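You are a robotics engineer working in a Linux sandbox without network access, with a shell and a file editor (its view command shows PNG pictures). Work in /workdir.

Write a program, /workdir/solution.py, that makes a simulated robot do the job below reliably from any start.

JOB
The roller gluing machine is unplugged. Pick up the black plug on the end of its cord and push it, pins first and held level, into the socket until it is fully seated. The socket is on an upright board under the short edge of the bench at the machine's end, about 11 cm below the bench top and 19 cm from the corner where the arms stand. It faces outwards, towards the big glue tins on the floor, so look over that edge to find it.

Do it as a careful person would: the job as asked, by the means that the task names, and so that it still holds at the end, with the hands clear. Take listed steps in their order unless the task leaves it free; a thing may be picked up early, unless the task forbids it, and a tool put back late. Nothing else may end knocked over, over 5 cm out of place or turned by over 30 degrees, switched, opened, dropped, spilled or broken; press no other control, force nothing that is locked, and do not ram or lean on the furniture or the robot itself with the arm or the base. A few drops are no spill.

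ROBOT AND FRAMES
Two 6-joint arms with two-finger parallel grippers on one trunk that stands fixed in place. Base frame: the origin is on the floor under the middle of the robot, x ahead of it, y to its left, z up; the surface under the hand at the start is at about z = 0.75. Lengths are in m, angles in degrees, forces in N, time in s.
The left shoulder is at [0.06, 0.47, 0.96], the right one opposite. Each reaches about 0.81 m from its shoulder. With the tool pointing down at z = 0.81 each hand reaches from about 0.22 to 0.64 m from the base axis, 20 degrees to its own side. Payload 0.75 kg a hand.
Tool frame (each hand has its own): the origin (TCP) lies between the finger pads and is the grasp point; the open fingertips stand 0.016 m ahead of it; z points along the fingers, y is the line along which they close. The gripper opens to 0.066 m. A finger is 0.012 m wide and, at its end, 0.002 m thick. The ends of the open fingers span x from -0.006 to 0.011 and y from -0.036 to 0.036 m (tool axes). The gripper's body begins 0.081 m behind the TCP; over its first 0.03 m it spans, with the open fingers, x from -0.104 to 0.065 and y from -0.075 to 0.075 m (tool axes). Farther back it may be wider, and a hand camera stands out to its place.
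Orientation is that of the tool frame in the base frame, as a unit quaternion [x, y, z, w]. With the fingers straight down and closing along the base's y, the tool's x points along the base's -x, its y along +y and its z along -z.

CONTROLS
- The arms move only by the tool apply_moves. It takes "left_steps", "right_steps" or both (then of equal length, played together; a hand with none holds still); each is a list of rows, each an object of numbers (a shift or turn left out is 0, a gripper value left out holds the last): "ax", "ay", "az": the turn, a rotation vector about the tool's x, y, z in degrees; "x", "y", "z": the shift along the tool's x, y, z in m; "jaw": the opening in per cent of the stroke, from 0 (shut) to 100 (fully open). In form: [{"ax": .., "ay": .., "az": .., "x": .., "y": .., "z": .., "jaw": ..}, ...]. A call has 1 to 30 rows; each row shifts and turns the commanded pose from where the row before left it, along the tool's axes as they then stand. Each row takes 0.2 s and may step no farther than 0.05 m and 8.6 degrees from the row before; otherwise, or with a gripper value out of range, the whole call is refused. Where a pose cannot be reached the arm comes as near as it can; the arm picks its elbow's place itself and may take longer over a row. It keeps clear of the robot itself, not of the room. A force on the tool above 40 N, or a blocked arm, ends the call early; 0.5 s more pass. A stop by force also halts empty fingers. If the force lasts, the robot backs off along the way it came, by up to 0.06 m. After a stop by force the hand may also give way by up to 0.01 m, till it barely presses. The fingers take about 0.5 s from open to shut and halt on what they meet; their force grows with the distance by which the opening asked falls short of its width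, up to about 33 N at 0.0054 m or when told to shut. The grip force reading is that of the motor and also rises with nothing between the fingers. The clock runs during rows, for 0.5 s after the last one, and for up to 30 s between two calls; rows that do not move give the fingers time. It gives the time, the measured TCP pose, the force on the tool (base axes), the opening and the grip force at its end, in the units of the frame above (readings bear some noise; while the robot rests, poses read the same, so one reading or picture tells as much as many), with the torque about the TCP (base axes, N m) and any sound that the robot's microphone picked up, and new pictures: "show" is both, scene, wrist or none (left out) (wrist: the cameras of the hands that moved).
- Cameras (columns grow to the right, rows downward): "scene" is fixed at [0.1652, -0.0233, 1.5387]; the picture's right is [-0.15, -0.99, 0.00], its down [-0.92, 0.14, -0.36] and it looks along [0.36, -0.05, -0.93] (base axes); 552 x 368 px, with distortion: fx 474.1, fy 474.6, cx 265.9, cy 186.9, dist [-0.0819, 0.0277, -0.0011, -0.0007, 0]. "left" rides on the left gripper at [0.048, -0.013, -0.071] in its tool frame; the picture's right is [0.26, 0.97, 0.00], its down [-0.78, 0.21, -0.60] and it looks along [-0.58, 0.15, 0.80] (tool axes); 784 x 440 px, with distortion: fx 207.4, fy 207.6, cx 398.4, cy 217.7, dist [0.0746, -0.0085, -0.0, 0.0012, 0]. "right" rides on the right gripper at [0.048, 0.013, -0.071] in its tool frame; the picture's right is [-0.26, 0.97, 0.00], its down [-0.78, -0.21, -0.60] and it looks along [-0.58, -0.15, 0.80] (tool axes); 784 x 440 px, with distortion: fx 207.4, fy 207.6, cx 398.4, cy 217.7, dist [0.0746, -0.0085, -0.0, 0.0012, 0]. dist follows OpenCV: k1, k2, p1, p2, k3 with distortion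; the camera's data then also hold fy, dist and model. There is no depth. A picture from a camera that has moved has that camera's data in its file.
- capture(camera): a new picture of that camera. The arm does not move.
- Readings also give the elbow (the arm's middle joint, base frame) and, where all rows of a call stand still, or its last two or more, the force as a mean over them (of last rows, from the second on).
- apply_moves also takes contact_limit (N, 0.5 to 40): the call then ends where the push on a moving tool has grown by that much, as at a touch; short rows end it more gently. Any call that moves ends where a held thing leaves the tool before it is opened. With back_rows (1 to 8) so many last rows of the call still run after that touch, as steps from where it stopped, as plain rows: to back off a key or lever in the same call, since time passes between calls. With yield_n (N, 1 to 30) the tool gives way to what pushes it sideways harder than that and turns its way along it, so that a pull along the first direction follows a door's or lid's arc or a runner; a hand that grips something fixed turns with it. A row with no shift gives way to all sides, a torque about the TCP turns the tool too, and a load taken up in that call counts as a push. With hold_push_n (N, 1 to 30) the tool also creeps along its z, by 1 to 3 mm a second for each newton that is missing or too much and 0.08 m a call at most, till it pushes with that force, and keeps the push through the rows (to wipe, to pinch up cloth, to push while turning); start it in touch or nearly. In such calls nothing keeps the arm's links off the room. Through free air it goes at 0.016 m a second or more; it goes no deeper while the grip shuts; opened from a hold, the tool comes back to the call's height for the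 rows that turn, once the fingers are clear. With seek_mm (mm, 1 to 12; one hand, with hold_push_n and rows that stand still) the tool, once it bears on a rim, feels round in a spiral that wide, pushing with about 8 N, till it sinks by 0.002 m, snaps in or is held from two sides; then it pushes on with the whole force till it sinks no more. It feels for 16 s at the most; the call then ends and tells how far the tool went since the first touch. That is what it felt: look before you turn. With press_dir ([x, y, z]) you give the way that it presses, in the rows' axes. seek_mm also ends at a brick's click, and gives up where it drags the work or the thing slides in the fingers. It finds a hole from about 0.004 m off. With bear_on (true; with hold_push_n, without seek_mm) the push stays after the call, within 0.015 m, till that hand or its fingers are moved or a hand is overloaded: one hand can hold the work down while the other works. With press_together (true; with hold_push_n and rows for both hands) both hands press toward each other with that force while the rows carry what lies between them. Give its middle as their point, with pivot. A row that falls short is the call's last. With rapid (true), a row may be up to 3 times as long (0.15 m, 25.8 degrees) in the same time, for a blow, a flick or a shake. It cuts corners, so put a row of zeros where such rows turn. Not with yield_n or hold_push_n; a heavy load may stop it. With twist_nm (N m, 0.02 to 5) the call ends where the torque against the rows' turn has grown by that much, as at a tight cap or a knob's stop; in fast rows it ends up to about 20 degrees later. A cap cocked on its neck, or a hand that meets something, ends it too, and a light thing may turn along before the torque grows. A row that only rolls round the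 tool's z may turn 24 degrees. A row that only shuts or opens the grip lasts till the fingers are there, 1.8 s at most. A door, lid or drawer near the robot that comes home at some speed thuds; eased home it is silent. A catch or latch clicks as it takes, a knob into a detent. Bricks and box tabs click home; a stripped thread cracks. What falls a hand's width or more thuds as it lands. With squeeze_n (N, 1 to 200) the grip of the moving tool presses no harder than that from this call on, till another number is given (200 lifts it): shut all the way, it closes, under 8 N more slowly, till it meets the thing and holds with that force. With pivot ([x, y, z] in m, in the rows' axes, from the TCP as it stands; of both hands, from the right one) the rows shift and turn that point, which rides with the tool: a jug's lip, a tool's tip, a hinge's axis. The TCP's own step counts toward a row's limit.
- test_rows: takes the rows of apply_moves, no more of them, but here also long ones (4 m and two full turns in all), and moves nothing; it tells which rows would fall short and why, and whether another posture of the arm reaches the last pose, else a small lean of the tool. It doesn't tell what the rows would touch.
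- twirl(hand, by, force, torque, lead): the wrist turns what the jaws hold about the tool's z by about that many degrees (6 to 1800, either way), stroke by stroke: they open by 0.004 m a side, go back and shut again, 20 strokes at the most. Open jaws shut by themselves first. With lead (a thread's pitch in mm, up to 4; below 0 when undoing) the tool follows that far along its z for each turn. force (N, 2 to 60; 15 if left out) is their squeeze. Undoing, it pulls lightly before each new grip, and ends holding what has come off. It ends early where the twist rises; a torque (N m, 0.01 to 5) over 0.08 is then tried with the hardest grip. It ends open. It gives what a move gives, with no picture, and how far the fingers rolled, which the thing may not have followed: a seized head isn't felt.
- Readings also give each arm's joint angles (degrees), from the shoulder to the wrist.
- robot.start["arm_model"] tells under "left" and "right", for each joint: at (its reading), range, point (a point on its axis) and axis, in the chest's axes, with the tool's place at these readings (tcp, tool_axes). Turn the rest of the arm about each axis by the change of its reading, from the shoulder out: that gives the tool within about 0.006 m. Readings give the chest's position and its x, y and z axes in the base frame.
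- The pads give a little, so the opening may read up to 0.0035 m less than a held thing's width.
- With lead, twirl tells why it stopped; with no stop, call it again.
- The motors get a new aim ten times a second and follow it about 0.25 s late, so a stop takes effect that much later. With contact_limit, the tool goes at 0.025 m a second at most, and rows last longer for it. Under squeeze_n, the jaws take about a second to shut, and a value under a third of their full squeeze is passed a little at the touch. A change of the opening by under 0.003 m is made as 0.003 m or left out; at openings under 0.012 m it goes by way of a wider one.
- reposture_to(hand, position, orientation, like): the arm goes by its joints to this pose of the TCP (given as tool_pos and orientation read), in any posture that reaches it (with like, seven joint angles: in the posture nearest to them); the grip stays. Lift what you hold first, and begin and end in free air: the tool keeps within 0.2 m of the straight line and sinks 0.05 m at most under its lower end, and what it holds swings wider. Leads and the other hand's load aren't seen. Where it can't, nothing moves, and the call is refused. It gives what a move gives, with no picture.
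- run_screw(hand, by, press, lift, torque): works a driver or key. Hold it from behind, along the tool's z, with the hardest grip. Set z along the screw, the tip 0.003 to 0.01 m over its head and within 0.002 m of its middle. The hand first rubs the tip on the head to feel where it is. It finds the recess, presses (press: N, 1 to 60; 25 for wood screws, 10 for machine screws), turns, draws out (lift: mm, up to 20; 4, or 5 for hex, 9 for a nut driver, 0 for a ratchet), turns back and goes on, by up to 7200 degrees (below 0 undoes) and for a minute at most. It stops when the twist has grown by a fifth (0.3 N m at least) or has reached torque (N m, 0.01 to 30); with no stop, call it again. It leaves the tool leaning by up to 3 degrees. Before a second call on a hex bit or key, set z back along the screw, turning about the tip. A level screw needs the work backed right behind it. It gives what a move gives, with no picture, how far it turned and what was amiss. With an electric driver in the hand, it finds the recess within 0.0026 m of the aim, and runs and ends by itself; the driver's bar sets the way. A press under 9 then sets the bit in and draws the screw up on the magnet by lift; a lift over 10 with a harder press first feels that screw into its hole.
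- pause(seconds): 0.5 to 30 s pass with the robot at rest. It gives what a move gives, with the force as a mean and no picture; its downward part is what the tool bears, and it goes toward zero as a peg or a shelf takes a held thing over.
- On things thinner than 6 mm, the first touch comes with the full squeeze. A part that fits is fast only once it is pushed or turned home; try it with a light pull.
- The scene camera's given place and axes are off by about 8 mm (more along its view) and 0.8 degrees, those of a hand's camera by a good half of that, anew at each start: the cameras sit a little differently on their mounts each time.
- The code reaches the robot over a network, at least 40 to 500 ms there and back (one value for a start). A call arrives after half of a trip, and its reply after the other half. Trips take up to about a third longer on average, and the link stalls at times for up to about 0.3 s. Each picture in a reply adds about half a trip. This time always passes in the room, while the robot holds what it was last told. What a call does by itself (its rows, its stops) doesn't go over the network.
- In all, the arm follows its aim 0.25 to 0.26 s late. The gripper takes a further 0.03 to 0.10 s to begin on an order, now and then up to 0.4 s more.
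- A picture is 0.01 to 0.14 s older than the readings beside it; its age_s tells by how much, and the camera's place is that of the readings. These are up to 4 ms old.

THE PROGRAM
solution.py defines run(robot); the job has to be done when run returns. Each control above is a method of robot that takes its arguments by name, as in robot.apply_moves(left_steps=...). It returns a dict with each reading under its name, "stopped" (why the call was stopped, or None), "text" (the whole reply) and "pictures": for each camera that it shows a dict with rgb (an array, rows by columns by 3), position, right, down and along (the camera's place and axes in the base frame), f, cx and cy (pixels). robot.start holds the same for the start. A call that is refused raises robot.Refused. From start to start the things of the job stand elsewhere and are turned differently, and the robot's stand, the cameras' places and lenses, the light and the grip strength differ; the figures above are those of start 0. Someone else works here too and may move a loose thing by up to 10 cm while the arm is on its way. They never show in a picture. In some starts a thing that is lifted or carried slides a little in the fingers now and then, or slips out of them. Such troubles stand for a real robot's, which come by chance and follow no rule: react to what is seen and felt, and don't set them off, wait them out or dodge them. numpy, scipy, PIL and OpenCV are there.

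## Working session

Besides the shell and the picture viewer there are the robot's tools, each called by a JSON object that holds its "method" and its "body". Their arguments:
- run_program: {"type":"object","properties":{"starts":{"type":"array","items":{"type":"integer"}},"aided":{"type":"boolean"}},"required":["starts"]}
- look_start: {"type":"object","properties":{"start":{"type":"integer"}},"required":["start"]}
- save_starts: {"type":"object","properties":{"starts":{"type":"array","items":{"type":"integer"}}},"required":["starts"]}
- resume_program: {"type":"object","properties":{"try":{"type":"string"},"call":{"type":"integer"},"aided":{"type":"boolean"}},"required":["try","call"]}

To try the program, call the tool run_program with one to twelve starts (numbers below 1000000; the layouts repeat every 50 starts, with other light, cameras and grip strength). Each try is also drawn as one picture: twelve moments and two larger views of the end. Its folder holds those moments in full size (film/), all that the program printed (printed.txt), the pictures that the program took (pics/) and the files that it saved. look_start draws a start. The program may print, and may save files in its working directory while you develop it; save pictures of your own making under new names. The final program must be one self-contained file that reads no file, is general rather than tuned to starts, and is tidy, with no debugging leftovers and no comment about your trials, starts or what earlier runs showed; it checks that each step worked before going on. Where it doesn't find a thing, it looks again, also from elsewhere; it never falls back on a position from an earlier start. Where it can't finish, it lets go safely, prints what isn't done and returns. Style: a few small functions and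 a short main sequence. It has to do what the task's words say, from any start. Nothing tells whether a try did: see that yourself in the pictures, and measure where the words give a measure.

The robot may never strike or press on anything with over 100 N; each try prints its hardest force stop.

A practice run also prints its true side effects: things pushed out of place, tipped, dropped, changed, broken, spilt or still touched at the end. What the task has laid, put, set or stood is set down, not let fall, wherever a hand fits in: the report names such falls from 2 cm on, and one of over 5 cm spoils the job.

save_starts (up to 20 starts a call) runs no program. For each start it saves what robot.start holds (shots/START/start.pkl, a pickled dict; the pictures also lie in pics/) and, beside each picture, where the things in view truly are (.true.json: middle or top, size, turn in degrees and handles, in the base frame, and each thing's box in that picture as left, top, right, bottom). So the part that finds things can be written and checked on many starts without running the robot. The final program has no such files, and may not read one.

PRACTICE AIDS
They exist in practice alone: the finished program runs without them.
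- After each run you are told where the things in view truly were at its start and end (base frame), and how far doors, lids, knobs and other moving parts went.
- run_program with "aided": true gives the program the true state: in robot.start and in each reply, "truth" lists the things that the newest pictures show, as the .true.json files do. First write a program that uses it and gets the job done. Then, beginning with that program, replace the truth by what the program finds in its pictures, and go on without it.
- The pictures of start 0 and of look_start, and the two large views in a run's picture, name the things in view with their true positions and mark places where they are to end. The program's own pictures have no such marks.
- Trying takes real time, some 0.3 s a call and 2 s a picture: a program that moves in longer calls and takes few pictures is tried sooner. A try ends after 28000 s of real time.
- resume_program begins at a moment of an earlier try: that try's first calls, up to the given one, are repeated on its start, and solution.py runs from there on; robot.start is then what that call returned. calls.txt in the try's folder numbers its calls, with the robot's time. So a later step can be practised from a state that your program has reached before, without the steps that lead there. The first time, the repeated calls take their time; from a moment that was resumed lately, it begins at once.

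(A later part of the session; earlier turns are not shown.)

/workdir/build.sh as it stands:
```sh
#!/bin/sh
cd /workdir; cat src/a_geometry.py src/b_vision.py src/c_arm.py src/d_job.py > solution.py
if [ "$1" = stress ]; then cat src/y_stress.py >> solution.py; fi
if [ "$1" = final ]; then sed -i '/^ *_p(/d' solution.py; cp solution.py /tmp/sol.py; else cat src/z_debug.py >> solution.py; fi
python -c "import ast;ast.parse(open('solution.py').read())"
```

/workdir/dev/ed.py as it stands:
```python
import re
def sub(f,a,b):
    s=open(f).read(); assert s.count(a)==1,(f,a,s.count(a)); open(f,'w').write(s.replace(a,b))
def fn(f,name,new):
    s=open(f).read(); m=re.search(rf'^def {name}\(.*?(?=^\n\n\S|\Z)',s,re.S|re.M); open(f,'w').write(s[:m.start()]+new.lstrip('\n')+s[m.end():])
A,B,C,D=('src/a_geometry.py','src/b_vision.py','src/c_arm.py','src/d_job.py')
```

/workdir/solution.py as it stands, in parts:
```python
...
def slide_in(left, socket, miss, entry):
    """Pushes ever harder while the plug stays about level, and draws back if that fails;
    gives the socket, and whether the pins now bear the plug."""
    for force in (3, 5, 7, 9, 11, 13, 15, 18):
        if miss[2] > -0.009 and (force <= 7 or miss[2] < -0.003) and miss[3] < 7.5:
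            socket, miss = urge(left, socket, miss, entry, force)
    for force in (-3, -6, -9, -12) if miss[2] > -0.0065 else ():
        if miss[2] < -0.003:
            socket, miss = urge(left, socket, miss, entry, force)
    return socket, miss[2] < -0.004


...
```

```bash
cd /workdir && cat src/a_geometry.py src/c_arm.py
```

```text
"""Plugs the roller gluing machine in.

The left hand's camera finds the socket under the bench's edge. The right hand picks the plug up by its body and
holds it out. The left hand takes it by the cord's boot (straight from the bench if the boot points up within reach),
steers the pins into the holes by sight, lets go, and pushes on the plug's back till it clicks home.
"""
import itertools

import cv2
import numpy as np
from scipy.optimize import least_squares
from scipy.spatial.transform import Rotation

MM = 0.001


# ---------------------------------------------------------------- poses (4 x 4 matrices)

def pose(axes=np.eye(3), origin=(0, 0, 0)):
    return np.vstack([np.column_stack([axes, origin]), [0, 0, 0, 1]])


def shift(x=0, y=0, z=0):
    return pose(origin=(x, y, z))


def turn(x=0, y=0, z=0):
    return pose(Rotation.from_rotvec((x, y, z), degrees=True).as_matrix())


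def aim(z, x):
    """The turn whose z axis is z and whose x axis is nearest to x."""
    z, y = unit(z), unit(np.cross(z, x))
    return pose(np.column_stack([np.cross(y, z), y, z]))


def unit(v):
    return np.asarray(v) / (np.linalg.norm(v, axis=-1, keepdims=True) + 1e-12)


def inv(a):
    return np.linalg.inv(a)


def carry(a, points):
    return np.asarray(points) @ a[:3, :3].T + a[:3, 3]


def between(a, b):
    """The shift and the turn (degrees) that lead from a to b, in a's axes."""
    d = inv(a) @ b
    return np.r_[d[:3, 3], Rotation.from_matrix(d[:3, :3]).as_rotvec(degrees=True)]


def moved(a, by):
    return a @ shift(*by[:3]) @ turn(*by[3:])


def heading(a, near):
    """The direction of the pose's x axis, counted so that it lies within half a turn of near."""
    return (np.degrees(np.arctan2(a[1, 0], a[0, 0])) - near + 180) % 360 + near - 180


# ---------------------------------------------------------------- shapes (convex parts, as points)

def rounded(corners, radius):
    k = np.arange(150) + 0.5
    z, angle = 1 - k / 75, 2.39996 * k
    ball = np.column_stack([np.sqrt(1 - z * z) * np.cos(angle), np.sqrt(1 - z * z) * np.sin(angle), z])
    return (np.array(corners, float)[:, None] + radius * ball).reshape(-1, 3) * MM


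def block(x, y, z, radius):
    return rounded(list(itertools.product(*[(a + radius, b - radius) for a, b in (x, y, z)])), radius)


def ring(centre, radius, axis):
    angle = np.linspace(0, 2 * np.pi, 24, endpoint=False)
    circle = radius * np.column_stack([np.cos(angle), np.sin(angle), 0 * angle])
    return (np.roll(circle, axis + 1, 1) + centre) * MM


def fingers(width, front, back):
    """The two wedges of a gripper between two depths (mm) along the tool's z."""
    tip, root = np.array([-2.2, 7.9, 0.35, 2.0]), np.array([-17.7, 17.6, 4.35, 20.4])
    cuts = [(tip + (root - tip) * (16 - z) / 46, z) for z in (front, back)]
    return [np.array([(x, side * (width / 2 / MM + y), z) for cut, z in cuts for x in cut[:2] for y in cut[2:]]) * MM
            for side in (1, -1)]


def finger_shape(width, back):
    """The fingers' outline from their tips to a depth (mm) along the tool's z."""
    return [(part, 1) for part in fingers(width, 16, back)] + [(part, None) for part in fingers(width, back + 1, -60)]


# A shape lists its parts with a weight for their outlines: above 0 for a dark part, below 0 for a bright one,
# None for a part that only hides others.
# The plug's origin is the middle of its body, its pins point along -z and its cord along -y.
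# The socket's origin is the middle of its face, and its z points out of the face.
BODY = block((-18, 18), (-20, 20), (-12, 12), 6)
BOOT = np.vstack([ring((0, y, 0), 5.5, 1) for y in (-18, -35.5)])
PINS = [rounded([(x, 0, -12), (x, 0, -28.7)], 2.3) for x in (-9.5, 9.5)]
PLUG = [(BODY, 1), (BOOT, 1)]
SOCKET = [(block((-42, 42), (-42, 42), (-9.5, 0), 3), -0.5)] + [(ring((x, 0, 0.4), 2.65, 2), 3) for x in (-9.5, 9.5)]
PIN_TIPS, GRIPPED = shift(z=-0.031), shift(y=-0.027)
HAND = block((-110, 75), (-85, 85), (-230, 20), 5)
HAND_CORNERS = np.array([(x, side * y, z) for side in (1, -1) for x, y, z in
                         ((22, 75, -81), (-22, 75, -81), (65, 25, -67), (-104, 25, -95))]) * MM
OPEN_TIPS = np.array([(3, 35, 16), (3, -35, 16)]) * MM
BENCH = 0.75
LYING = BENCH + 0.025        # the height of the plug's middle on the bench


# ---------------------------------------------------------------- moving

STIFFNESS = np.array([2.8, 3.2, 4.0, 1.5, 2.0, 1.0])    # N m for each degree that a joint is off its aim
SAG = np.array([0.1, 0.9, -0.15, 0, 0.25, 0])           # degrees by which a joint rests beyond its aim
FRICTION = np.array([0.25, 1.35, 0.35, 0, 0.4, 0])      # degrees of aim that pass before a bending joint follows
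JOINTS = [0, 1, 3, 4, 5, 6]
STRETCHED = 50


class Chain:
    """The kinematics of one arm."""

    def __init__(self, start, side):
        model = start["arm_model"][side]
        chest = pose(np.transpose(start["chest axes"]), start["chest position"])
        self.zero = np.array(model["at"])[JOINTS]
        self.low, self.high = np.array(model["range"])[JOINTS].T
        self.axes = unit(np.array(model["axis"])[JOINTS] @ chest[:3, :3].T)
        self.points = carry(chest, model["point"])[JOINTS]
        self.end = chest @ pose(Rotation.from_matrix(np.transpose(model["tool_axes"])).as_matrix(), model["tcp"])

    def forward(self, joints):
        """The tool's pose and the Jacobian."""
        link, axes, points = np.eye(4), [], []
        spins = Rotation.from_rotvec(self.axes * (joints - self.zero)[:, None], degrees=True).as_matrix()
        for axis, point, spin in zip(self.axes, self.points, spins):
            axes.append(link[:3, :3] @ axis)
            points.append(carry(link, point))
            link = link @ pose(spin, point - spin @ point)
        tool = link @ self.end
        return tool, np.vstack([np.cross(axes, tool[:3, 3] - points).T, np.transpose(axes)])

    def solve(self, goal, joints):
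        """The joints near the given ones that put the tool at goal, or None."""
        for _ in range(60):
            tool, jac = self.forward(joints)
            miss = np.r_[goal[:3, 3] - tool[:3, 3], Rotation.from_matrix(goal[:3, :3] @ tool[:3, :3].T).as_rotvec()]
            if np.abs(miss).max() < 1e-5:
                return joints
            step = np.degrees(np.linalg.solve(jac.T @ jac + 1e-5 * np.eye(6), jac.T @ miss))
            joints = joints + step * min(1, 20 / np.abs(step).max())
            joints[2] = max(joints[2], 3)
        return None

    def postures(self, goal):
        """All elbow-up postures for goal within the joints' ranges."""
        here, there = (np.degrees(np.arctan2(*(at[:3, 3] - self.points[0])[1::-1])) for at in (self.end, goal))
        first = self.solve(goal, np.array([self.zero[0] + self.axes[0, 2] * (there - here), 40, 70, 0, 50, 0]))
        if first is None:
            return []
        both = [first, first * (1, 1, 1, 1, -1, 1) + (0, 0, 0, 180, 0, 180)]
        both = [(joints + 180) % 360 - 180 for joints in both]
        return [joints for joints in both if np.all((self.low < joints) & (joints < self.high))]


class Trouble(Exception):
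    """A step did not work."""


def insist(worked, otherwise):
    if not worked:
        raise Trouble(otherwise)


class Arm(Chain):
    """One arm: moves planned in its joints, with their friction allowed for, and its hand's camera."""

    def __init__(self, robot, side):
        super().__init__(robot.start, side)
        self.robot, self.side = robot, side
        self.lead = np.array([FRICTION, -FRICTION]) - SAG
        self.mount, self.mount_score, self.brightest = None, 0, robot.start["pictures"][side]["rgb"]
        self.held, self.first_held, self.taken_at, self.clicked = None, None, None, False
        self.other, self.last_view = None, None
        self.halt(robot.start)

    def note(self, reply):
        self.reply = reply
        axes = Rotation.from_quat(reply[self.side + "_orientation"]).as_matrix()
        self.tool = pose(axes, reply[self.side + "_tool_pos"])
        self.width = reply[self.side + "_width"]
        angles = np.array(reply[self.side + "_joint angles"], float)[JOINTS]
        joints = self.solve(self.tool, angles)
        self.joints = angles if joints is None else joints

    def halt(self, reply):
        """At the start and after a stop of either arm, the rows count from where the tool stands, or as near as
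        the joints' ranges allow."""
        self.note(reply)
        self.sent = self.joints
        if np.any(self.joints > self.high):
            self.sent = self.nearest(self.tool, np.eye(4), np.minimum(self.joints, self.high))

    def nearest(self, goal, held, joints, damping=0.1, slack=1e-6):
        """The joints near the given ones that bring what the tool holds nearest to goal, its place before its turn."""
        def misses(trial):
            miss = between(goal, self.forward(trial)[0] @ held)
            return np.r_[3 * miss[:3] / MM, miss[3:], damping * (trial - joints)]

        low, high = self.low + 0.4, np.maximum(joints, self.high - 0.05 - np.maximum(self.lead[0], 0.2)) + slack
        return least_squares(misses, np.clip(joints, low, high), bounds=(low, high), xtol=1e-6).x

    def drive(self, aims, jaw=None, rest=0, stride=0.04, **options):
        """Leads the joints' aims straight to new ones; tells whether the move ran to its end."""
        aims = np.clip(aims, self.low + 0.05, self.high - 0.05)
        for count in itertools.count(1):
            path = [self.forward(joints)[0] for joints in np.linspace(self.sent, aims, count + 1)]
            steps = np.array([between(a, b) for a, b in zip(path, path[1:])])
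            if np.all(np.linalg.norm(steps.reshape(-1, 2, 3), axis=2) < (stride, 7.5)):
                break
        rows = [dict(zip(("x", "y", "z", "ax", "ay", "az"), map(float, step))) for step in steps] + [{}] * rest
        if jaw is not None:
            rows[0]["jaw"] = jaw
        for part in np.array_split(rows, (len(rows) + 29) // 30):
            self.note(self.robot.apply_moves(**{self.side + "_steps": list(part)}, **options))
            self.clicked |= "snap" in str(self.reply.get("heard"))
            if self.reply["stopped"]:
                self.other.halt(self.reply)
            if self.reply["stopped"] or "out of reach" in self.reply["text"]:
                self.halt(self.reply)
                return False
        self.sent = aims
        return True

    def lead_to(self, joints, **options):
        """One move to these joints, aiming past them by what each joint is known to lag."""
        before, miss = self.joints, joints - self.joints
        there = np.abs(miss) < np.minimum(FRICTION, 0.08)
        done = self.drive(np.where(there, self.sent, joints + np.where(miss > 0, *self.lead)), **options)
        lag = np.clip(self.sent - self.joints, -2 * FRICTION - SAG, 2 * FRICTION - SAG)
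        for lead, way in zip(self.lead, (1, -1)) if done else ():
            followed = way * (self.joints - before) > 0.1
            learnt = np.where(followed, (lead + lag) / 2, way * np.maximum(way * lead, way * lag))
            lead[:] = np.where(way * miss > 0.08, learnt, lead)
        return done

    def reach(self, joints, within=1.0, **options):
        """Moves to these joints and, given a tolerance (m), corrects till the tool rests that near.
        With the elbow nearly straight, friction alone can read as a blow, so it goes on there while it gains ground."""
        to_go = np.inf
        for _ in range(5):
            done = self.lead_to(joints, **options)
            off = np.linalg.norm(between(self.tool, self.forward(joints)[0])[:3])
            before, to_go = to_go, np.abs(joints - self.joints)[:3].sum()
            if off < within if done else self.joints[2] > STRETCHED or to_go > before - 0.5:
                break
        return done or off < 0.004

    def go(self, goal, held=np.eye(4), near=None, damping=0.1, **options):
        """Moves what the tool holds to goal, in the posture that it has or in one near the given joints."""
        return self.reach(self.nearest(goal, held, self.joints if near is None else near, damping), **options)

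    def press(self, goal, held, force):
        """Aims the joints so that what the tool holds, held up short of goal, pushes with the force (N).
        Each joint's friction is allowed for in the way that it would turn if the thing gave way, its range aside."""
        joints = self.nearest(goal, held, self.joints, 0.5)
        tool, jac = self.forward(joints)
        torques = jac.T @ np.r_[force, np.cross(tool[:3, :3] @ held[:3, 3], force)]
        onward = self.nearest(shift(*0.005 * unit(force)) @ goal, held, joints, 0.5, slack=2) - joints
        return self.drive(joints + np.where(onward > -0.02, *self.lead) + torques / STIFFNESS, rest=2)

    def relax(self):
        return self.drive(self.joints - SAG, rest=1)

    def grip(self, jaw):
        self.drive(self.sent, jaw=jaw, rest=2)
        self.held = None

    def take(self, held, narrowest, widest):
        """Shuts the fingers on a thing at this pose in the tool's frame; tells whether they met it."""
        self.grip(0)
        if narrowest < self.width < widest:
            self.held, self.first_held, self.taken_at, self.clicked = held, held, self.joints, False
        return self.holds()

    def holds(self):
        return self.held is not None and self.width > 0.006

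    def look(self, calibrate=False):
        """A picture from the hand. The open fingertips show how the camera really sits on the hand;
        each pixel's brightest value over all such pictures sets them off against a light ground."""
        self.drive(self.sent, show="wrist")
        picture = self.reply["pictures"][self.side]
        view = View(picture)
        if calibrate:
            self.brightest = np.maximum(self.brightest, picture["rgb"])
            tips = View({**picture, "rgb": self.brightest})
            score, seen = tips.find(finger_shape(self.width, -20), self.tool, 0.018, (0.3, 0.3, 0.3))
            if score > self.mount_score:
                self.mount, self.mount_score = inv(seen) @ view.place, score
        if self.mount is not None:
            view.place = self.tool @ self.mount
        view.hidden = view.cover([carry(self.tool, part) for part in fingers(self.width, 16, -60)], 3)
        self.last_view = view
        return view
```

```bash
cd /workdir && cat src/b_vision.py && cat dev/ladders.py && python dev/ladders.py 077 | head -80
```

```text
# ---------------------------------------------------------------- seeing

GLARE = 0.35        # pixels by which the bright side of an edge spreads over the dark one


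def best(fits):
    return max(fits, key=lambda fit: fit[0], default=(0, None))


class View:
    """A picture, the camera that took it, and the fitting of outlines to its edges."""

    def __init__(self, picture):
        axes = np.column_stack([picture[k] for k in ("right", "down", "along")])
        self.place = pose(axes, picture["position"])
        self.lens = np.array([[picture["f"], 0, picture["cx"]], [0, picture["fy"], picture["cy"]], [0, 0, 1]])
        self.dist = np.array(picture["dist"], float)
        self.rgb = np.asarray(picture["rgb"], np.float32)
        self.grey = self.rgb @ np.float32([0.45, 0.45, 0.1])
        self.level = cv2.GaussianBlur(self.grey, (0, 0), 5) + 15
        self.logs = np.log(cv2.GaussianBlur(self.rgb, (0, 0), 0.8) + 12)
        self.warmth = self.logs[..., 0] - self.logs[..., 2]
        self.size = np.array(self.grey.shape[::-1])
        self.hidden = np.zeros(self.grey.shape, np.uint8)

    def pixels(self, points):
        p = carry(inv(self.place), points)
        xy = p[:, :2] / np.maximum(p[:, 2:], 0.2 * np.linalg.norm(p, axis=1, keepdims=True))
        r2 = np.minimum((xy * xy).sum(1, keepdims=True), 4)
        xy = xy * (1 + self.dist[0] * r2 + self.dist[1] * r2 * r2) + r2 * self.dist[3:1:-1] \
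            + 2 * xy * (xy @ self.dist[3:1:-1])[:, None]
        return xy * self.lens.diagonal()[:2] + self.lens[:2, 2]

    def rays(self, pixels):
        xy = cv2.undistortPoints(np.float64(pixels).reshape(-1, 1, 2), self.lens, self.dist)[:, 0]
        return np.column_stack([xy, np.ones(len(xy))]) @ self.place[:3, :3].T

    def cover(self, parts, margin=0):
        mask = np.zeros(self.grey.shape, np.uint8)
        for part in parts:
            hull = np.int32(np.round(cv2.convexHull(np.float32(self.pixels(part)))))
            cv2.fillConvexPoly(mask, hull, 1)
            if margin:
                cv2.polylines(mask, [hull], True, 1, 2 * margin)
        return mask

    def outline(self, shape, at):
        """Points on the shape's outline (own frame), their outward normals in the picture, and their signs."""
        found, hulls = [], []
        for part, sign in shape:
            uv = self.pixels(carry(at, part))
            k = cv2.convexHull(np.float32(uv), returnPoints=False)[:, 0]
            hulls.append(uv[k])
            if sign is not None:
                k = np.r_[k, k[0]]
                run = np.r_[0, np.cumsum(np.linalg.norm(np.diff(uv[k], axis=0), axis=1))]
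                s = np.arange(0, run[-1], 2.0)
                on, ahead, behind = (np.column_stack([np.interp((s + d) % run[-1], run, c)
                                                      for c in np.column_stack([uv[k], part[k]]).T])
                                     for d in (0, 1, -1))
                normal = unit((ahead - behind)[:, 1::-1] * (1, -1))
                found.append(np.column_stack([on, normal, np.full(len(s), sign), np.full(len(s), len(hulls) - 1)]))
        found = np.vstack(found)
        found = found[np.all((found[:, :2] > 3) & (found[:, :2] < self.size - 4), axis=1)]
        for i, hull in enumerate(hulls):
            sides = unit((np.roll(hull, -1, 0) - hull)[:, ::-1] * (1, -1))
            outside = (found[:, :2] @ sides.T - (hull * sides).sum(1)).max(1) > 1.5
            found = found[outside | (found[:, 8] == i) | (found[:, 7] * (shape[i][1] or 0) < 0)]
        found = found[self.hidden[np.int32(found[:, 1]), np.int32(found[:, 0])] == 0]
        return found[:, 2:5], found[:, 5:7], found[:, 7]

    def slopes(self, blur):
        soft = cv2.GaussianBlur(self.grey, (0, 0), blur)
        return np.dstack(np.gradient(soft)[::-1]) * (blur + 0.7) / self.level[..., None]

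    @staticmethod
    def edges(slopes, uv, normal, sign):
        """How strongly the picture brightens outwards (sign above 0) or darkens (below 0) at uv[point, k]."""
        rise = (cv2.remap(slopes, np.float32(uv), None, cv2.INTER_LINEAR) * normal[:, None]).sum(2)
        return rise * np.sign(sign)[:, None]

    def search(self, shape, guesses, reach, keep):
        """Slides each guess across the picture by up to reach pixels; gives the best poses."""
        slopes, ranked = self.slopes(1.8), []
        steps = np.array(list(itertools.product(np.arange(-reach, reach + 1, 2.0), repeat=2)))
        for at in guesses:
            points, normal, sign = (a[::2] for a in self.outline(shape, at))
            if len(points) > 8:
                uv = self.pixels(carry(at, points))[:, None] + steps
                score = np.abs(sign) @ np.tanh(self.edges(slopes, uv, normal, sign) / 0.15) / (np.abs(sign).sum() + 8)
                here = self.pixels([at[:3, 3]])[0]
                rays = unit(self.rays([here, here + steps[score.argmax()]]))
                slide = (rays[1] - rays[0]) * np.linalg.norm(at[:3, 3] - self.place[:3, 3])
                ranked.append((score.max(), shift(*slide) @ at))
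        return [at for _, at in sorted(ranked, key=lambda r: -r[0])[:keep]]

    def fit(self, shape, at, prior, doubt, widths=(3, 3, 2, 2, 1.5, 1.5, 1, 1)):
        """Draws the outline on to the edges, held to prior with the doubt (m, degrees); gives a score and the pose."""
        slopes, across = self.slopes(0.7), np.arange(-8, 8.1, 0.25)
        stiffness, tiny = np.diag(1 / np.square(doubt)), np.array([1e-5] * 3 + [1e-2] * 3)
        for width in widths:
            points, normal, sign = self.outline(shape, at)
            if len(points) < 10:
                return 0, at
            uv = self.pixels(carry(at, points))
            outward = (across - GLARE * np.sign(sign)[:, None])[..., None] * normal[:, None]
            edge = np.maximum(self.edges(slopes, uv[:, None] + outward, normal, sign), 0)
            peak, inner = np.zeros_like(edge), edge[:, 1:-1]
            peak[:, 1:-1] = np.tanh(inner / 0.12) ** 2 * (inner > edge[:, :-2]) * (inner >= edge[:, 2:])
            jac = np.column_stack([((self.pixels(carry(moved(at, d), points)) - uv) * normal).sum(1)
                                   for d in np.diag(tiny)]) / tiny
            step = np.zeros(6)
            for _ in range(4):
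                like = peak * np.exp(-0.5 * ((across - (jac @ step)[:, None]) / width) ** 2)
                like *= np.abs(sign)[:, None] / (like.sum(1, keepdims=True) + 0.25)
                weight = like.sum(1)[:, None] / (4 * width ** 2)
                step = np.linalg.solve(jac.T @ (weight * jac) + stiffness,
                                       jac.T @ (like @ across) / (4 * width ** 2) + stiffness @ between(at, prior))
            at = moved(at, step)
        agree = (np.sqrt(peak) * np.exp(-0.5 * (across - (jac @ step)[:, None]) ** 2)).max(1)
        return np.abs(sign) @ agree / (np.abs(sign).sum() + 10), at

    def find(self, shape, guess, spread, doubt, turns=(np.eye(4),)):
        """The best fit within spread (m) of the guess, tried with each of the turns: its score and its pose."""
        sight = guess[:3, 3] - self.place[:3, 3]
        far = np.linalg.norm(sight)
        depths = 0.03 * np.arange(-int(spread / far / 0.03), int(spread / far / 0.03) + 1)
        guesses = [shift(*sight * depth) @ guess @ other for depth in depths for other in turns]
        starts = self.search(shape, guesses, 2 * np.ceil(0.6 * spread / far * self.lens[0, 0]), 6 + len(turns) // 7)
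        return best([(0, guess)] + [self.fit(shape, at, at, [spread] * 3 + list(doubt)) for at in starts])

    def from_above(self, low, high, level):
        """A map of the level plane between two corners, 2 mm a pixel: its points and how far each is from black."""
        x, y = np.meshgrid(np.arange(low[0], high[0], 2 * MM), np.arange(low[1], high[1], 2 * MM))
        points = np.dstack([x, y, np.full(x.shape, level)])
        uv = np.float32(self.pixels(points.reshape(-1, 3)).reshape(*x.shape, 2))
        gaudy = np.minimum(self.logs[..., 1], np.log(180)) + 2 * np.abs(self.warmth + 0.15)
        gaudy[self.hidden > 0] = np.nan
        return points, cv2.remap(np.float32(gaudy), uv, None, cv2.INTER_NEAREST, borderValue=np.nan)


def dark_spots(view, corner):
    """The three likeliest places on the bench where a dark, plug-sized thing has bare wood beside it."""
    points, gaudy = view.from_above(corner + (-0.08, -0.42), corner + (0.46, 0.11), LYING)

    def round_about(radius):
        angles = np.linspace(0, 2 * np.pi, 24, endpoint=False)
        steps = np.int32(np.round(radius * np.column_stack([np.cos(angles), np.sin(angles)])))
        return np.sort([np.roll(gaudy, step, (0, 1)) for step in steps], axis=0)

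    score = np.nan_to_num(round_about(21)[7:14].mean(0) - np.maximum(round_about(6)[20], round_about(2)[20]))
    score[np.isnan(round_about(21)[17] + round_about(12)[23])] = 0
    score = cv2.GaussianBlur(score, (0, 0), 2)
    peaks = (score == cv2.dilate(score, np.ones((31, 31)))) & (score > 0.4)
    peaks[:35], peaks[-35:], peaks[:, :35], peaks[:, -35:] = (False,) * 4
    return points[peaks][np.argsort(-score[peaks])[:3]]


def boot_showing(view, plug):
    """How much of the boot's place beside the body looks black (up to 1), or like wood, lit or shaded (down to -1)."""
    body, boot, about = (view.cover([carry(plug, part)]) for part in (BODY, BOOT, 2 * BODY))
    if not np.any(about > body):
        return 0
    black = view.grey < 0.75 * np.percentile(view.grey[about > body], 70)
    black &= view.warmth < np.median(view.warmth[about > body]) - 0.08
    return np.where(black, 1, -1)[boot > body].sum() / (boot.sum() + 1)


def cord_across(view, socket):
    """Whether something dark lies across the middle of the socket's face, where the plug has to sit."""
    holes = view.cover([carry(socket, hole) for hole, _ in SOCKET[1:]], 2)
    grey = view.grey[view.cover([carry(socket, ring((0, 0, 0), 32, 2))]) > (view.hidden | holes)]
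    return grey.size > 0 and np.mean(grey < 0.4 * np.percentile(grey, 80)) > 0.04


def clutter_test(view, corner, spot):
    """A function that tells which points are seen against things on the bench, other than the one at the spot."""
    def patch(x, y):
        return view.cover([np.r_[corner, BENCH] + block(x, y, (0, 0), 0)])

    logs = np.log(cv2.medianBlur(np.uint8(view.rgb), 13) + 12.0)
    logs -= np.median(logs[patch((45, 280), (-220, -45)) > 0], axis=0)
    not_wood = (np.abs(logs).max(2) > 0.5) | (np.ptp(logs, axis=2) > 0.14)
    not_wood[view.cover([spot + ring((0, 0, 0), 40, 2)]) > 0] = False
    clutter = cv2.dilate(not_wood * patch((45, 560), (-500, -45)), np.ones((21, 21))).T
    return lambda points: clutter[tuple(np.int32(np.clip(view.pixels(points), 0, view.size - 1)).T)]
import re, sys, glob, numpy as np
def nums(s): return [float(x) for x in re.findall(r'-?\d+\.?\d*', s)]
for run in sys.argv[1:]:
  for d in sorted(glob.glob(f'runs/{run}_start*')):
    try: L = open(d+'/debug.txt').read().split('\n')
    except: continue
    seqs=[]; cur=None; last=None; q=None; sock=None
    for i,l in enumerate(L):
        if 'find_socket' in l and ' socket ' in l and sock is None: sock=nums(l.split(' at ')[1].split(']')[0])
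        if ' left p[' in l: q=nums(l.split(' q[')[1].split(']')[0])
        if l.startswith('   force'):
            f=nums(l)[0]
            if f==3: cur=dict(q=q, s=[('0',last)]); seqs.append(cur)
            pend=f
        elif l.startswith('   tips ['):
            last=nums(l.split(']')[0])
            if cur is not None and pend is not None: cur['s'].append((pend,last)); cur['q1']=q; pend=None
    for c in seqs:
        print(d[5:].replace('_start',':'), f"x{sock[0]:.0f},{sock[1]:.0f} j4 {c['q'][3]:.0f} j5 {c['q'][4]:.0f}>{c.get('q1',c['q'])[4]:.0f}|", ' '.join(f"{t[2]:.1f}/{t[3]:.0f}" for f,t in c['s']))
077:620 x417,15 j4 121 j5 21>25| -0.3/0 -1.6/1 -2.3/2 -4.6/2 -7.9/-1 -10.1/-1
077:639 x452,13 j4 118 j5 16>16| 0.2/1 -0.6/1 -2.0/1 -2.0/2
077:639 x452,13 j4 118 j5 19>19| -0.8/0 -1.4/0 -1.7/1 -3.0/2
077:639 x452,13 j4 104 j5 16>17| 2.5/1 -1.0/1 -2.1/2 -2.5/2
077:639 x452,13 j4 110 j5 21>21| -0.7/0 -2.0/0 -2.1/0 -2.9/1
077:639 x452,13 j4 114 j5 21>21| 0.2/0 -1.7/0 -2.1/0 -2.3/0
077:639 x452,13 j4 120 j5 18>18| -0.5/0 -1.5/0 -1.8/1 -2.5/2
077:639 x452,13 j4 121 j5 19>19| -0.6/-0 -1.4/-0 -2.2/1 -2.7/1
077:639 x452,13 j4 123 j5 21>22| 0.1/-0 -0.8/0 -2.9/0 -4.3/2 -6.7/0 -7.4/0 -9.3/0
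077:651 x465,6 j4 88 j5 16>14| -3.9/-0 -5.3/-1 -6.5/-1 -7.3/-1 -7.7/-0 -8.3/-0 -9.6/0
077:654 x478,61 j4 118 j5 17>18| 0.8/0 -0.6/0 -0.4/0 -4.8/1 -6.7/1 -7.9/0 -10.0/0
077:659 x500,-57 j4 66 j5 3>3| -0.9/-0 -2.3/-0 -4.0/0 -4.4/-0 -6.2/-1 -8.2/-1 -10.1/-1
077:669 x477,0 j4 93 j5 20>22| 0.5/0 -1.1/0 -2.4/2 -4.9/3 -6.6/1 -7.7/1 -10.0/0
077:670 x418,11 j4 118 j5 18>22| -1.2/0 -1.1/0 -1.1/1 -3.9/3 -5.7/0 -6.1/0 -7.6/0 -9.7/0
077:719 x478,-1 j4 80 j5 23>25| 0.3/-0 -1.6/0 -2.5/1 -5.2/2 -7.0/1 -8.5/0 -10.4/0
077:720 x416,14 j4 131 j5 20>25| -0.8/1 -2.6/2 -5.8/2 -7.1/1 -7.9/1 -10.0/0
077:770 x417,14 j4 130 j5 21>22| -1.7/0 -3.1/1 -5.8/0 -7.6/0 -10.2/0
```

```bash
cd /workdir && python - <<'E'
exec(open('dev/ed.py').read())
sub(D,'''        if miss[2] > -0.009 and (force <= 7 or miss[2] < -0.003) and miss[3] < 7.5:
''','''        guided = miss[2] < (-0.002 if force <= 11 and miss[3] < 2.5 else -0.003)
        if miss[2] > -0.009 and (force <= 7 or guided) and miss[3] < 7.5:
''')
E
./build.sh && grep -n "guided" solution.py
```

```text
872:        guided = miss[2] < (-0.002 if force <= 11 and miss[3] < 2.5 else -0.003)
873:        if miss[2] > -0.009 and (force <= 7 or guided) and miss[3] < 7.5:
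```

{"method": "run_program", "body": {"starts": [639,689,624,625,626,627,628,629,630,631,632,633]}}

```text
start 639: the program ran to its end; ended at 218 s after 124 calls; force stops 0; side effects: none; picture: runs/078_start639/film.png
truly, at the start (base frame, m): roller gluing machine plug middle [0.328, -0.098, 0.771], turned -141.0 degrees; socket middle [0.43, -0.002, 0.64], turned -180.0 degrees; wooden mallet middle [0.694, -0.316, 0.804], turned 151.0 degrees; roller gluing machine cord middle [0.519, 0.006, 0.648]; tangle of rubber bands middle [0.615, -0.12, 0.769], turned 105.0 degrees; tangle of rubber bands middle [0.637, -0.204, 0.769], turned 105.0 degrees; white work tray middle [0.565, -0.385, 0.765], turned 90.0 degrees
truly, at the end (base frame, m): roller gluing machine plug middle [0.43, 0.012, 0.64], turned -1.0 degrees; socket middle [0.43, -0.002, 0.64], turned -180.0 degrees; roller gluing machine cord middle [0.588, 0.015, 0.631]; tangle of rubber bands middle [0.615, -0.12, 0.769], turned 105.0 degrees; white work tray middle [0.565, -0.385, 0.765], turned 90.0 degrees; batch card middle [0.552, -0.57, 0.759], turned 99.0 degrees; glued block of batch cards middle [0.548, -0.575, 0.755], turned 92.0 degrees; tangle of rubber bands middle [0.673, -0.105, 0.769], turned 105.0 degrees; wooden mallet middle [0.694, -0.316, 0.804], turned 151.0 degrees; rubber stamp middle [0.545, -0.7, 0.79], turned 90.0 degrees; tangle of rubber bands middle [0.637, -0.204, 0.769], turned 105.0 degrees; rubber band tin middle [0.666, -0.195, 0.769], turned 105.0 degrees; yellow pull ring middle [0.671, -0.459, 0.752], turned 98.0 degrees; glue pot lid middle [0.72, -0.409, 0.834], turned 90.0 degrees; tangle of rubber bands middle [0.695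, -0.187, 0.769], turned 105.0 degrees; tangle of rubber bands middle [0.659, -0.285, 0.769], turned 105.0 degrees
Once more: the plug left the right hand.
The plug is seated in the socket.

start 689: the program ran to its end; ended at 131 s after 86 calls; force stops 0; side effects: none; picture: runs/078_start689/film.png
truly, at the start (base frame, m): roller gluing machine plug middle [0.328, -0.098, 0.771], turned -141.0 degrees; socket middle [0.43, -0.002, 0.64], turned -180.0 degrees; wooden mallet middle [0.694, -0.316, 0.804], turned 151.0 degrees; white work tray middle [0.565, -0.385, 0.765], turned 90.0 degrees; tangle of rubber bands middle [0.637, -0.204, 0.769], turned 105.0 degrees; tangle of rubber bands middle [0.659, -0.285, 0.769], turned 105.0 degrees; tangle of rubber bands middle [0.615, -0.12, 0.769], turned 105.0 degrees; rubber band tin middle [0.666, -0.195, 0.769], turned 105.0 degrees; glue pot lid middle [0.72, -0.409, 0.834], turned 90.0 degrees; tangle of rubber bands middle [0.695, -0.187, 0.769], turned 105.0 degrees; tangle of rubber bands middle [0.717, -0.269, 0.769], turned 105.0 degrees; tangle of rubber bands middle [0.673, -0.105, 0.769], turned 105.0 degrees; yellow glue pot middle [0.72, -0.409, 0.793], turned 90.0 degrees; yellow pull ring middle [0.671, -0.459, 0.752], turned 98.0 degrees; batch card middle [0.552, -0.57, 0.759], turned 99.0 degrees; glued block of batch cards middle [0.548, -0.575, 0.755], turned 92.0 degrees
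truly, at the end (base frame, m): roller gluing machine plug middle [0.43, 0.012, 0.64], turned -1.0 degrees; socket middle [0.43, -0.002, 0.64], turned -180.0 degrees; roller gluing machine cord middle [0.575, 0.023, 0.685]; tangle of rubber bands middle [0.615, -0.12, 0.769], turned 105.0 degrees; white work tray middle [0.565, -0.385, 0.765], turned 90.0 degrees; tangle of rubber bands middle [0.673, -0.105, 0.769], turned 105.0 degrees; batch card middle [0.552, -0.57, 0.759], turned 99.0 degrees; glued block of batch cards middle [0.548, -0.575, 0.755], turned 92.0 degrees; wooden mallet middle [0.694, -0.316, 0.804], turned 151.0 degrees; tangle of rubber bands middle [0.637, -0.204, 0.769], turned 105.0 degrees; rubber band tin middle [0.666, -0.195, 0.769], turned 105.0 degrees; yellow pull ring middle [0.671, -0.459, 0.752], turned 98.0 degrees; tangle of rubber bands middle [0.695, -0.187, 0.769], turned 105.0 degrees; glue pot lid middle [0.72, -0.409, 0.834], turned 90.0 degrees; tangle of rubber bands middle [0.659, -0.285, 0.769], turned 105.0 degrees; tally sheet middle [0.687, -0.557, 0.764], its own corners [[0.772, -0.627, 0.763], [0.781, -0.5, 0.764], [0.602, -0.487, 0.764], [0.593, -0.615, 0.763]], 100% lying open
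The plug is seated in the socket.

start 624: the program ran to its end; ended at 135 s after 82 calls; force stops 0; side effects: none; picture: runs/078_start624/film.png
truly, at the start (base frame, m): roller gluing machine plug middle [0.39, -0.097, 0.771], turned 95.0 degrees; socket middle [0.48, -0.002, 0.64], turned -180.0 degrees; wooden mallet middle [0.745, -0.316, 0.804], turned 151.0 degrees; tangle of rubber bands middle [0.665, -0.12, 0.769], turned 105.0 degrees; white work tray middle [0.615, -0.385, 0.765], turned 90.0 degrees; tangle of rubber bands middle [0.687, -0.203, 0.769], turned 105.0 degrees; tangle of rubber bands middle [0.709, -0.284, 0.769], turned 105.0 degrees; rubber band tin middle [0.716, -0.194, 0.769], turned 105.0 degrees; tangle of rubber bands middle [0.723, -0.105, 0.769], turned 105.0 degrees; tangle of rubber bands middle [0.745, -0.187, 0.769], turned 105.0 degrees
truly, at the end (base frame, m): roller gluing machine plug middle [0.48, 0.012, 0.64], turned 0.0 degrees; socket middle [0.48, -0.002, 0.64], turned -180.0 degrees; tangle of rubber bands middle [0.665, -0.12, 0.769], turned 105.0 degrees; roller gluing machine cord middle [0.701, -0.017, 0.573]; tangle of rubber bands middle [0.723, -0.105, 0.769], turned 105.0 degrees; white work tray middle [0.615, -0.385, 0.765], turned 90.0 degrees; batch card middle [0.602, -0.57, 0.759], turned 99.0 degrees; glued block of batch cards middle [0.598, -0.575, 0.755], turned 92.0 degrees; tangle of rubber bands middle [0.687, -0.203, 0.769], turned 105.0 degrees; wooden mallet middle [0.745, -0.316, 0.804], turned 151.0 degrees; rubber band tin middle [0.716, -0.194, 0.769], turned 105.0 degrees; rubber stamp middle [0.595, -0.7, 0.79], turned 90.0 degrees; tangle of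 rubber bands middle [0.745, -0.187, 0.769], turned 105.0 degrees
The plug is seated in the socket.

start 625: the program ran to its end; ended at 143 s after 86 calls; force stops 0; side effects: none; picture: runs/078_start625/film.png
truly, at the start (base frame, m): roller gluing machine plug middle [0.415, -0.074, 0.771], turned 102.0 degrees; socket middle [0.43, -0.002, 0.64], turned -180.0 degrees; wooden mallet middle [0.694, -0.316, 0.804], turned 151.0 degrees; tangle of rubber bands middle [0.615, -0.12, 0.769], turned 105.0 degrees; white work tray middle [0.565, -0.385, 0.765], turned 90.0 degrees; tangle of rubber bands middle [0.637, -0.204, 0.769], turned 105.0 degrees; tangle of rubber bands middle [0.659, -0.285, 0.769], turned 105.0 degrees; rubber band tin middle [0.666, -0.195, 0.769], turned 105.0 degrees; tangle of rubber bands middle [0.673, -0.105, 0.769], turned 105.0 degrees; tangle of rubber bands middle [0.695, -0.187, 0.769], turned 105.0 degrees
truly, at the end (base frame, m): roller gluing machine plug middle [0.43, 0.013, 0.64], turned 0.0 degrees; socket middle [0.43, -0.002, 0.64], turned -180.0 degrees; tangle of rubber bands middle [0.615, -0.12, 0.769], turned 105.0 degrees; roller gluing machine cord middle [0.655, -0.014, 0.574]; white work tray middle [0.565, -0.385, 0.765], turned 90.0 degrees; batch card middle [0.552, -0.57, 0.759], turned 99.0 degrees; glued block of batch cards middle [0.548, -0.575, 0.755], turned 92.0 degrees; tangle of rubber bands middle [0.673, -0.105, 0.769], turned 105.0 degrees; wooden mallet middle [0.694, -0.316, 0.804], turned 151.0 degrees; rubber stamp middle [0.545, -0.7, 0.79], turned 90.0 degrees; tangle of rubber bands middle [0.637, -0.204, 0.769], turned 105.0 degrees; rubber band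 tin middle [0.666, -0.195, 0.769], turned 105.0 degrees; yellow pull ring middle [0.671, -0.459, 0.752], turned 98.0 degrees; glue pot lid middle [0.72, -0.409, 0.834], turned 90.0 degrees; tangle of rubber bands middle [0.695, -0.187, 0.769], turned 105.0 degrees; tangle of rubber bands middle [0.659, -0.285, 0.769], turned 105.0 degrees
The plug is seated in the socket.

start 626: the program ran to its end; ended at 138 s after 80 calls; force stops 0; side effects: none; picture: runs/078_start626/film.png
truly, at the start (base frame, m): roller gluing machine plug middle [0.494, -0.135, 0.771], turned -157.0 degrees; socket middle [0.48, 0.048, 0.64], turned -180.0 degrees; wooden mallet middle [0.744, -0.266, 0.804], turned 151.0 degrees; white work tray middle [0.615, -0.335, 0.765], turned 90.0 degrees; tangle of rubber bands middle [0.687, -0.154, 0.769], turned 105.0 degrees; tangle of rubber bands middle [0.665, -0.07, 0.769], turned 105.0 degrees; tangle of rubber bands middle [0.709, -0.235, 0.769], turned 105.0 degrees; rubber band tin middle [0.716, -0.145, 0.769], turned 105.0 degrees; tangle of rubber bands middle [0.745, -0.137, 0.769], turned 105.0 degrees; tangle of rubber bands middle [0.723, -0.055, 0.769], turned 105.0 degrees
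truly, at the end (base frame, m): roller gluing machine plug middle [0.48, 0.062, 0.64], turned 0.0 degrees; socket middle [0.48, 0.048, 0.64], turned -180.0 degrees; roller gluing machine cord middle [0.698, 0.058, 0.59]; tangle of rubber bands middle [0.665, -0.07, 0.769], turned 105.0 degrees; tangle of rubber bands middle [0.723, -0.055, 0.769], turned 105.0 degrees; batch card middle [0.602, -0.52, 0.759], turned 99.0 degrees; glued block of batch cards middle [0.598, -0.525, 0.755], turned 92.0 degrees; white work tray middle [0.615, -0.335, 0.765], turned 90.0 degrees; rubber stamp middle [0.595, -0.65, 0.79], turned 90.0 degrees; tangle of rubber bands middle [0.687, -0.154, 0.769], turned 105.0 degrees; rubber band tin middle [0.716, -0.145, 0.769], turned 105.0 degrees; tangle of rubber bands middle [0.745, -0.137, 0.769], turned 105.0 degrees; wooden mallet middle [0.744, -0.266, 0.804], turned 151.0 degrees
The plug is seated in the socket.

start 627: the program ran to its end; ended at 216 s after 118 calls; force stops 0; side effects: none; picture: runs/078_start627/film.png
truly, at the start (base frame, m): roller gluing machine plug middle [0.378, -0.165, 0.77], turned 64.0 degrees; socket middle [0.48, -0.052, 0.64], turned -180.0 degrees; wooden mallet middle [0.744, -0.366, 0.804], turned 151.0 degrees; tangle of rubber bands middle [0.665, -0.17, 0.769], turned 105.0 degrees; tangle of rubber bands middle [0.687, -0.254, 0.769], turned 105.0 degrees; white work tray middle [0.615, -0.435, 0.765], turned 90.0 degrees; tangle of rubber bands middle [0.709, -0.335, 0.769], turned 105.0 degrees; rubber band tin middle [0.716, -0.245, 0.769], turned 105.0 degrees; tangle of rubber bands middle [0.723, -0.155, 0.769], turned 105.0 degrees; tangle of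 rubber bands middle [0.745, -0.237, 0.769], turned 105.0 degrees; tangle of rubber bands middle [0.767, -0.319, 0.769], turned 105.0 degrees; glue pot lid middle [0.77, -0.459, 0.834], turned 90.0 degrees; yellow glue pot middle [0.77, -0.459, 0.793], turned 90.0 degrees
truly, at the end (base frame, m): roller gluing machine plug middle [0.48, -0.038, 0.64], turned -1.0 degrees; socket middle [0.48, -0.052, 0.64], turned -180.0 degrees; tangle of rubber bands middle [0.665, -0.17, 0.769], turned 105.0 degrees; roller gluing machine cord middle [0.696, -0.054, 0.564]; tangle of rubber bands middle [0.723, -0.155, 0.769], turned 105.0 degrees; white work tray middle [0.615, -0.435, 0.765], turned 90.0 degrees; wooden mallet middle [0.744, -0.366, 0.804], turned 151.0 degrees; batch card middle [0.602, -0.62, 0.759], turned 99.0 degrees; glued block of batch cards middle [0.598, -0.625, 0.755], turned 92.0 degrees; tangle of rubber bands middle [0.687, -0.254, 0.769], turned 105.0 degrees; rubber band tin middle [0.716, -0.245, 0.769], turned 105.0 degrees; tangle of rubber bands middle [0.745, -0.237, 0.769], turned 105.0 degrees
Once more: the plug left the right hand.
The plug is seated in the socket.

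start 628: the program ran to its end; ended at 134 s after 78 calls; force stops 0; side effects: none; picture: runs/078_start628/film.png
truly, at the start (base frame, m): roller gluing machine plug middle [0.326, -0.056, 0.769], turned 26.0 degrees; socket middle [0.43, 0.048, 0.64], turned -180.0 degrees; wooden mallet middle [0.694, -0.266, 0.804], turned 151.0 degrees; roller gluing machine cord middle [0.567, 0.039, 0.678]; tangle of rubber bands middle [0.615, -0.07, 0.769], turned 105.0 degrees; tangle of rubber bands middle [0.637, -0.154, 0.769], turned 105.0 degrees; white work tray middle [0.565, -0.335, 0.765], turned 90.0 degrees; tangle of rubber bands middle [0.673, -0.055, 0.769], turned 105.0 degrees; rubber band tin middle [0.666, -0.145, 0.769], turned 105.0 degrees; tangle of rubber bands middle [0.659, -0.235, 0.769], turned 105.0 degrees
truly, at the end (base frame, m): roller gluing machine plug middle [0.43, 0.062, 0.64], turned 0.0 degrees; socket middle [0.43, 0.048, 0.64], turned -180.0 degrees; tangle of rubber bands middle [0.615, -0.07, 0.769], turned 105.0 degrees; batch card middle [0.552, -0.52, 0.759], turned 99.0 degrees; glued block of batch cards middle [0.548, -0.525, 0.755], turned 92.0 degrees; roller gluing machine cord middle [0.648, 0.041, 0.565]; white work tray middle [0.565, -0.335, 0.765], turned 90.0 degrees; tangle of rubber bands middle [0.673, -0.055, 0.769], turned 105.0 degrees; rubber stamp middle [0.545, -0.65, 0.79], turned 90.0 degrees; wooden mallet middle [0.694, -0.266, 0.804], turned 151.0 degrees; tangle of rubber bands middle [0.637, -0.154, 0.769], turned 105.0 degrees; rubber band tin middle [0.666, -0.145, 0.769], turned 105.0 degrees; yellow pull ring middle [0.671, -0.409, 0.752], turned 98.0 degrees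; glue pot lid middle [0.72, -0.359, 0.834], turned 90.0 degrees; tangle of rubber bands middle [0.695, -0.137, 0.769], turned 105.0 degrees; tally sheet middle [0.687, -0.507, 0.764], its own corners [[0.772, -0.577, 0.763], [0.781, -0.45, 0.764], [0.602, -0.437, 0.764], [0.593, -0.565, 0.763]], 100% lying open
The plug is seated in the socket.

start 629: the program ran to its end; ended at 177 s after 110 calls; force stops 0; side effects: none; picture: runs/078_start629/film.png
truly, at the start (base frame, m): roller gluing machine plug middle [0.557, -0.243, 0.771], turned 115.0 degrees; socket middle [0.53, -0.052, 0.64], turned -180.0 degrees; wooden mallet middle [0.794, -0.366, 0.804], turned 151.0 degrees; white work tray middle [0.665, -0.435, 0.765], turned 90.0 degrees
truly, at the end (base frame, m): roller gluing machine plug middle [0.53, -0.037, 0.64], turned 1.0 degrees; socket middle [0.53, -0.052, 0.64], turned -180.0 degrees; roller gluing machine cord middle [0.752, -0.038, 0.579]; tangle of rubber bands middle [0.715, -0.17, 0.769], turned 105.0 degrees; tangle of rubber bands middle [0.773, -0.155, 0.769], turned 105.0 degrees; tangle of rubber bands middle [0.737, -0.254, 0.769], turned 105.0 degrees; white work tray middle [0.665, -0.435, 0.765], turned 90.0 degrees; rubber band tin middle [0.766, -0.245, 0.769], turned 105.0 degrees; wooden mallet middle [0.794, -0.366, 0.804], turned 151.0 degrees; tangle of rubber bands middle [0.795, -0.237, 0.769], turned 105.0 degrees; batch card middle [0.652, -0.62, 0.759], turned 99.0 degrees; glued block of batch cards middle [0.648, -0.625, 0.755], turned 92.0 degrees
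The plug is seated in the socket.

start 630: the program ran to its end; ended at 205 s after 116 calls; force stops 0; side effects: none; picture: runs/078_start630/film.png
truly, at the start (base frame, m): roller gluing machine plug middle [0.395, -0.011, 0.766], turned -153.0 degrees; socket middle [0.48, -0.002, 0.64], turned -180.0 degrees; wooden mallet middle [0.745, -0.316, 0.804], turned 151.0 degrees; tangle of rubber bands middle [0.665, -0.12, 0.769], turned 105.0 degrees; tangle of rubber bands middle [0.687, -0.203, 0.769], turned 105.0 degrees; white work tray middle [0.615, -0.385, 0.765], turned 90.0 degrees; rubber band tin middle [0.716, -0.194, 0.769], turned 105.0 degrees; tangle of rubber bands middle [0.723, -0.105, 0.769], turned 105.0 degrees; tangle of rubber bands middle [0.745, -0.187, 0.769], turned 105.0 degrees
truly, at the end (base frame, m): roller gluing machine plug middle [0.48, 0.012, 0.64], turned -1.0 degrees; socket middle [0.48, -0.002, 0.64], turned -180.0 degrees; roller gluing machine cord middle [0.671, 0.003, 0.575]; tangle of rubber bands middle [0.665, -0.12, 0.769], turned 105.0 degrees; tangle of rubber bands middle [0.723, -0.105, 0.769], turned 105.0 degrees; white work tray middle [0.615, -0.385, 0.765], turned 90.0 degrees; batch card middle [0.602, -0.57, 0.759], turned 99.0 degrees; glued block of batch cards middle [0.598, -0.575, 0.755], turned 92.0 degrees; tangle of rubber bands middle [0.687, -0.203, 0.769], turned 105.0 degrees; wooden mallet middle [0.745, -0.316, 0.804], turned 151.0 degrees; rubber band tin middle [0.716, -0.194, 0.769], turned 105.0 degrees; rubber stamp middle [0.595, -0.7, 0.79], turned 90.0 degrees
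Once more: the plug left the right hand.
The plug is seated in the socket.

start 631: the program ran to its end; ended at 144 s after 87 calls; force stops 0; side effects: none; picture: runs/078_start631/film.png
truly, at the start (base frame, m): roller gluing machine plug middle [0.419, -0.185, 0.771], turned 162.0 degrees; socket middle [0.48, -0.052, 0.64], turned -180.0 degrees; wooden mallet middle [0.745, -0.366, 0.804], turned 151.0 degrees; tangle of rubber bands middle [0.665, -0.17, 0.769], turned 105.0 degrees; white work tray middle [0.615, -0.435, 0.765], turned 90.0 degrees; tangle of rubber bands middle [0.688, -0.253, 0.769], turned 105.0 degrees
truly, at the end (base frame, m): roller gluing machine plug middle [0.48, -0.038, 0.64], turned -1.0 degrees; socket middle [0.48, -0.052, 0.64], turned -180.0 degrees; tangle of rubber bands middle [0.665, -0.17, 0.769], turned 105.0 degrees; roller gluing machine cord middle [0.695, -0.063, 0.573]; tangle of rubber bands middle [0.723, -0.155, 0.769], turned 105.0 degrees; white work tray middle [0.615, -0.435, 0.765], turned 90.0 degrees; wooden mallet middle [0.745, -0.366, 0.804], turned 151.0 degrees; batch card middle [0.602, -0.62, 0.759], turned 99.0 degrees; glued block of batch cards middle [0.598, -0.625, 0.755], turned 92.0 degrees; tangle of rubber bands middle [0.688, -0.253, 0.769], turned 105.0 degrees; rubber band tin middle [0.716, -0.244, 0.769], turned 105.0 degrees; tangle of rubber bands middle [0.745, -0.237, 0.769], turned 105.0 degrees
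The plug is seated in the socket.

start 632: the program ran to its end; ended at 155 s after 97 calls; force stops 0; side effects: none; picture: runs/078_start632/film.png
truly, at the start (base frame, m): roller gluing machine plug middle [0.5, -0.162, 0.771], turned 171.0 degrees; socket middle [0.53, -0.002, 0.64], turned -180.0 degrees; wooden mallet middle [0.795, -0.316, 0.804], turned 151.0 degrees
truly, at the end (base frame, m): roller gluing machine plug middle [0.53, 0.012, 0.64], turned -1.0 degrees; socket middle [0.53, -0.002, 0.64], turned -180.0 degrees; tangle of rubber bands middle [0.715, -0.12, 0.769], turned 105.0 degrees; roller gluing machine cord middle [0.747, -0.008, 0.576]; tangle of rubber bands middle [0.773, -0.105, 0.769], turned 105.0 degrees; tangle of rubber bands middle [0.737, -0.203, 0.769], turned 105.0 degrees; rubber band tin middle [0.766, -0.194, 0.769], turned 105.0 degrees; white work tray middle [0.665, -0.385, 0.765], turned 90.0 degrees; batch card middle [0.652, -0.57, 0.759], turned 99.0 degrees; glued block of batch cards middle [0.648, -0.575, 0.755], turned 92.0 degrees; tangle of rubber bands middle [0.795, -0.187, 0.769], turned 105.0 degrees; wooden mallet middle [0.795, -0.316, 0.804], turned 151.0 degrees
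The plug is seated in the socket.

start 633: the program ran to its end; ended at 122 s after 78 calls; force stops 0; side effects: none; picture: runs/078_start633/film.png
truly, at the start (base frame, m): roller gluing machine plug middle [0.407, -0.079, 0.771], turned 175.0 degrees; socket middle [0.53, -0.002, 0.64], turned -180.0 degrees; wooden mallet middle [0.794, -0.316, 0.804], turned 151.0 degrees; tangle of rubber bands middle [0.715, -0.12, 0.769], turned 105.0 degrees; white work tray middle [0.665, -0.385, 0.765], turned 90.0 degrees
truly, at the end (base frame, m): roller gluing machine plug middle [0.53, 0.012, 0.64], turned -1.0 degrees; socket middle [0.53, -0.002, 0.64], turned -180.0 degrees; roller gluing machine cord middle [0.727, -0.015, 0.568]; rubber band tin middle [0.766, -0.195, 0.769], turned 105.0 degrees; white work tray middle [0.665, -0.385, 0.765], turned 90.0 degrees; batch card middle [0.652, -0.57, 0.759], turned 99.0 degrees; glued block of batch cards middle [0.648, -0.575, 0.755], turned 92.0 degrees; wooden mallet middle [0.794, -0.316, 0.804], turned 151.0 degrees
The plug is seated in the socket.
```

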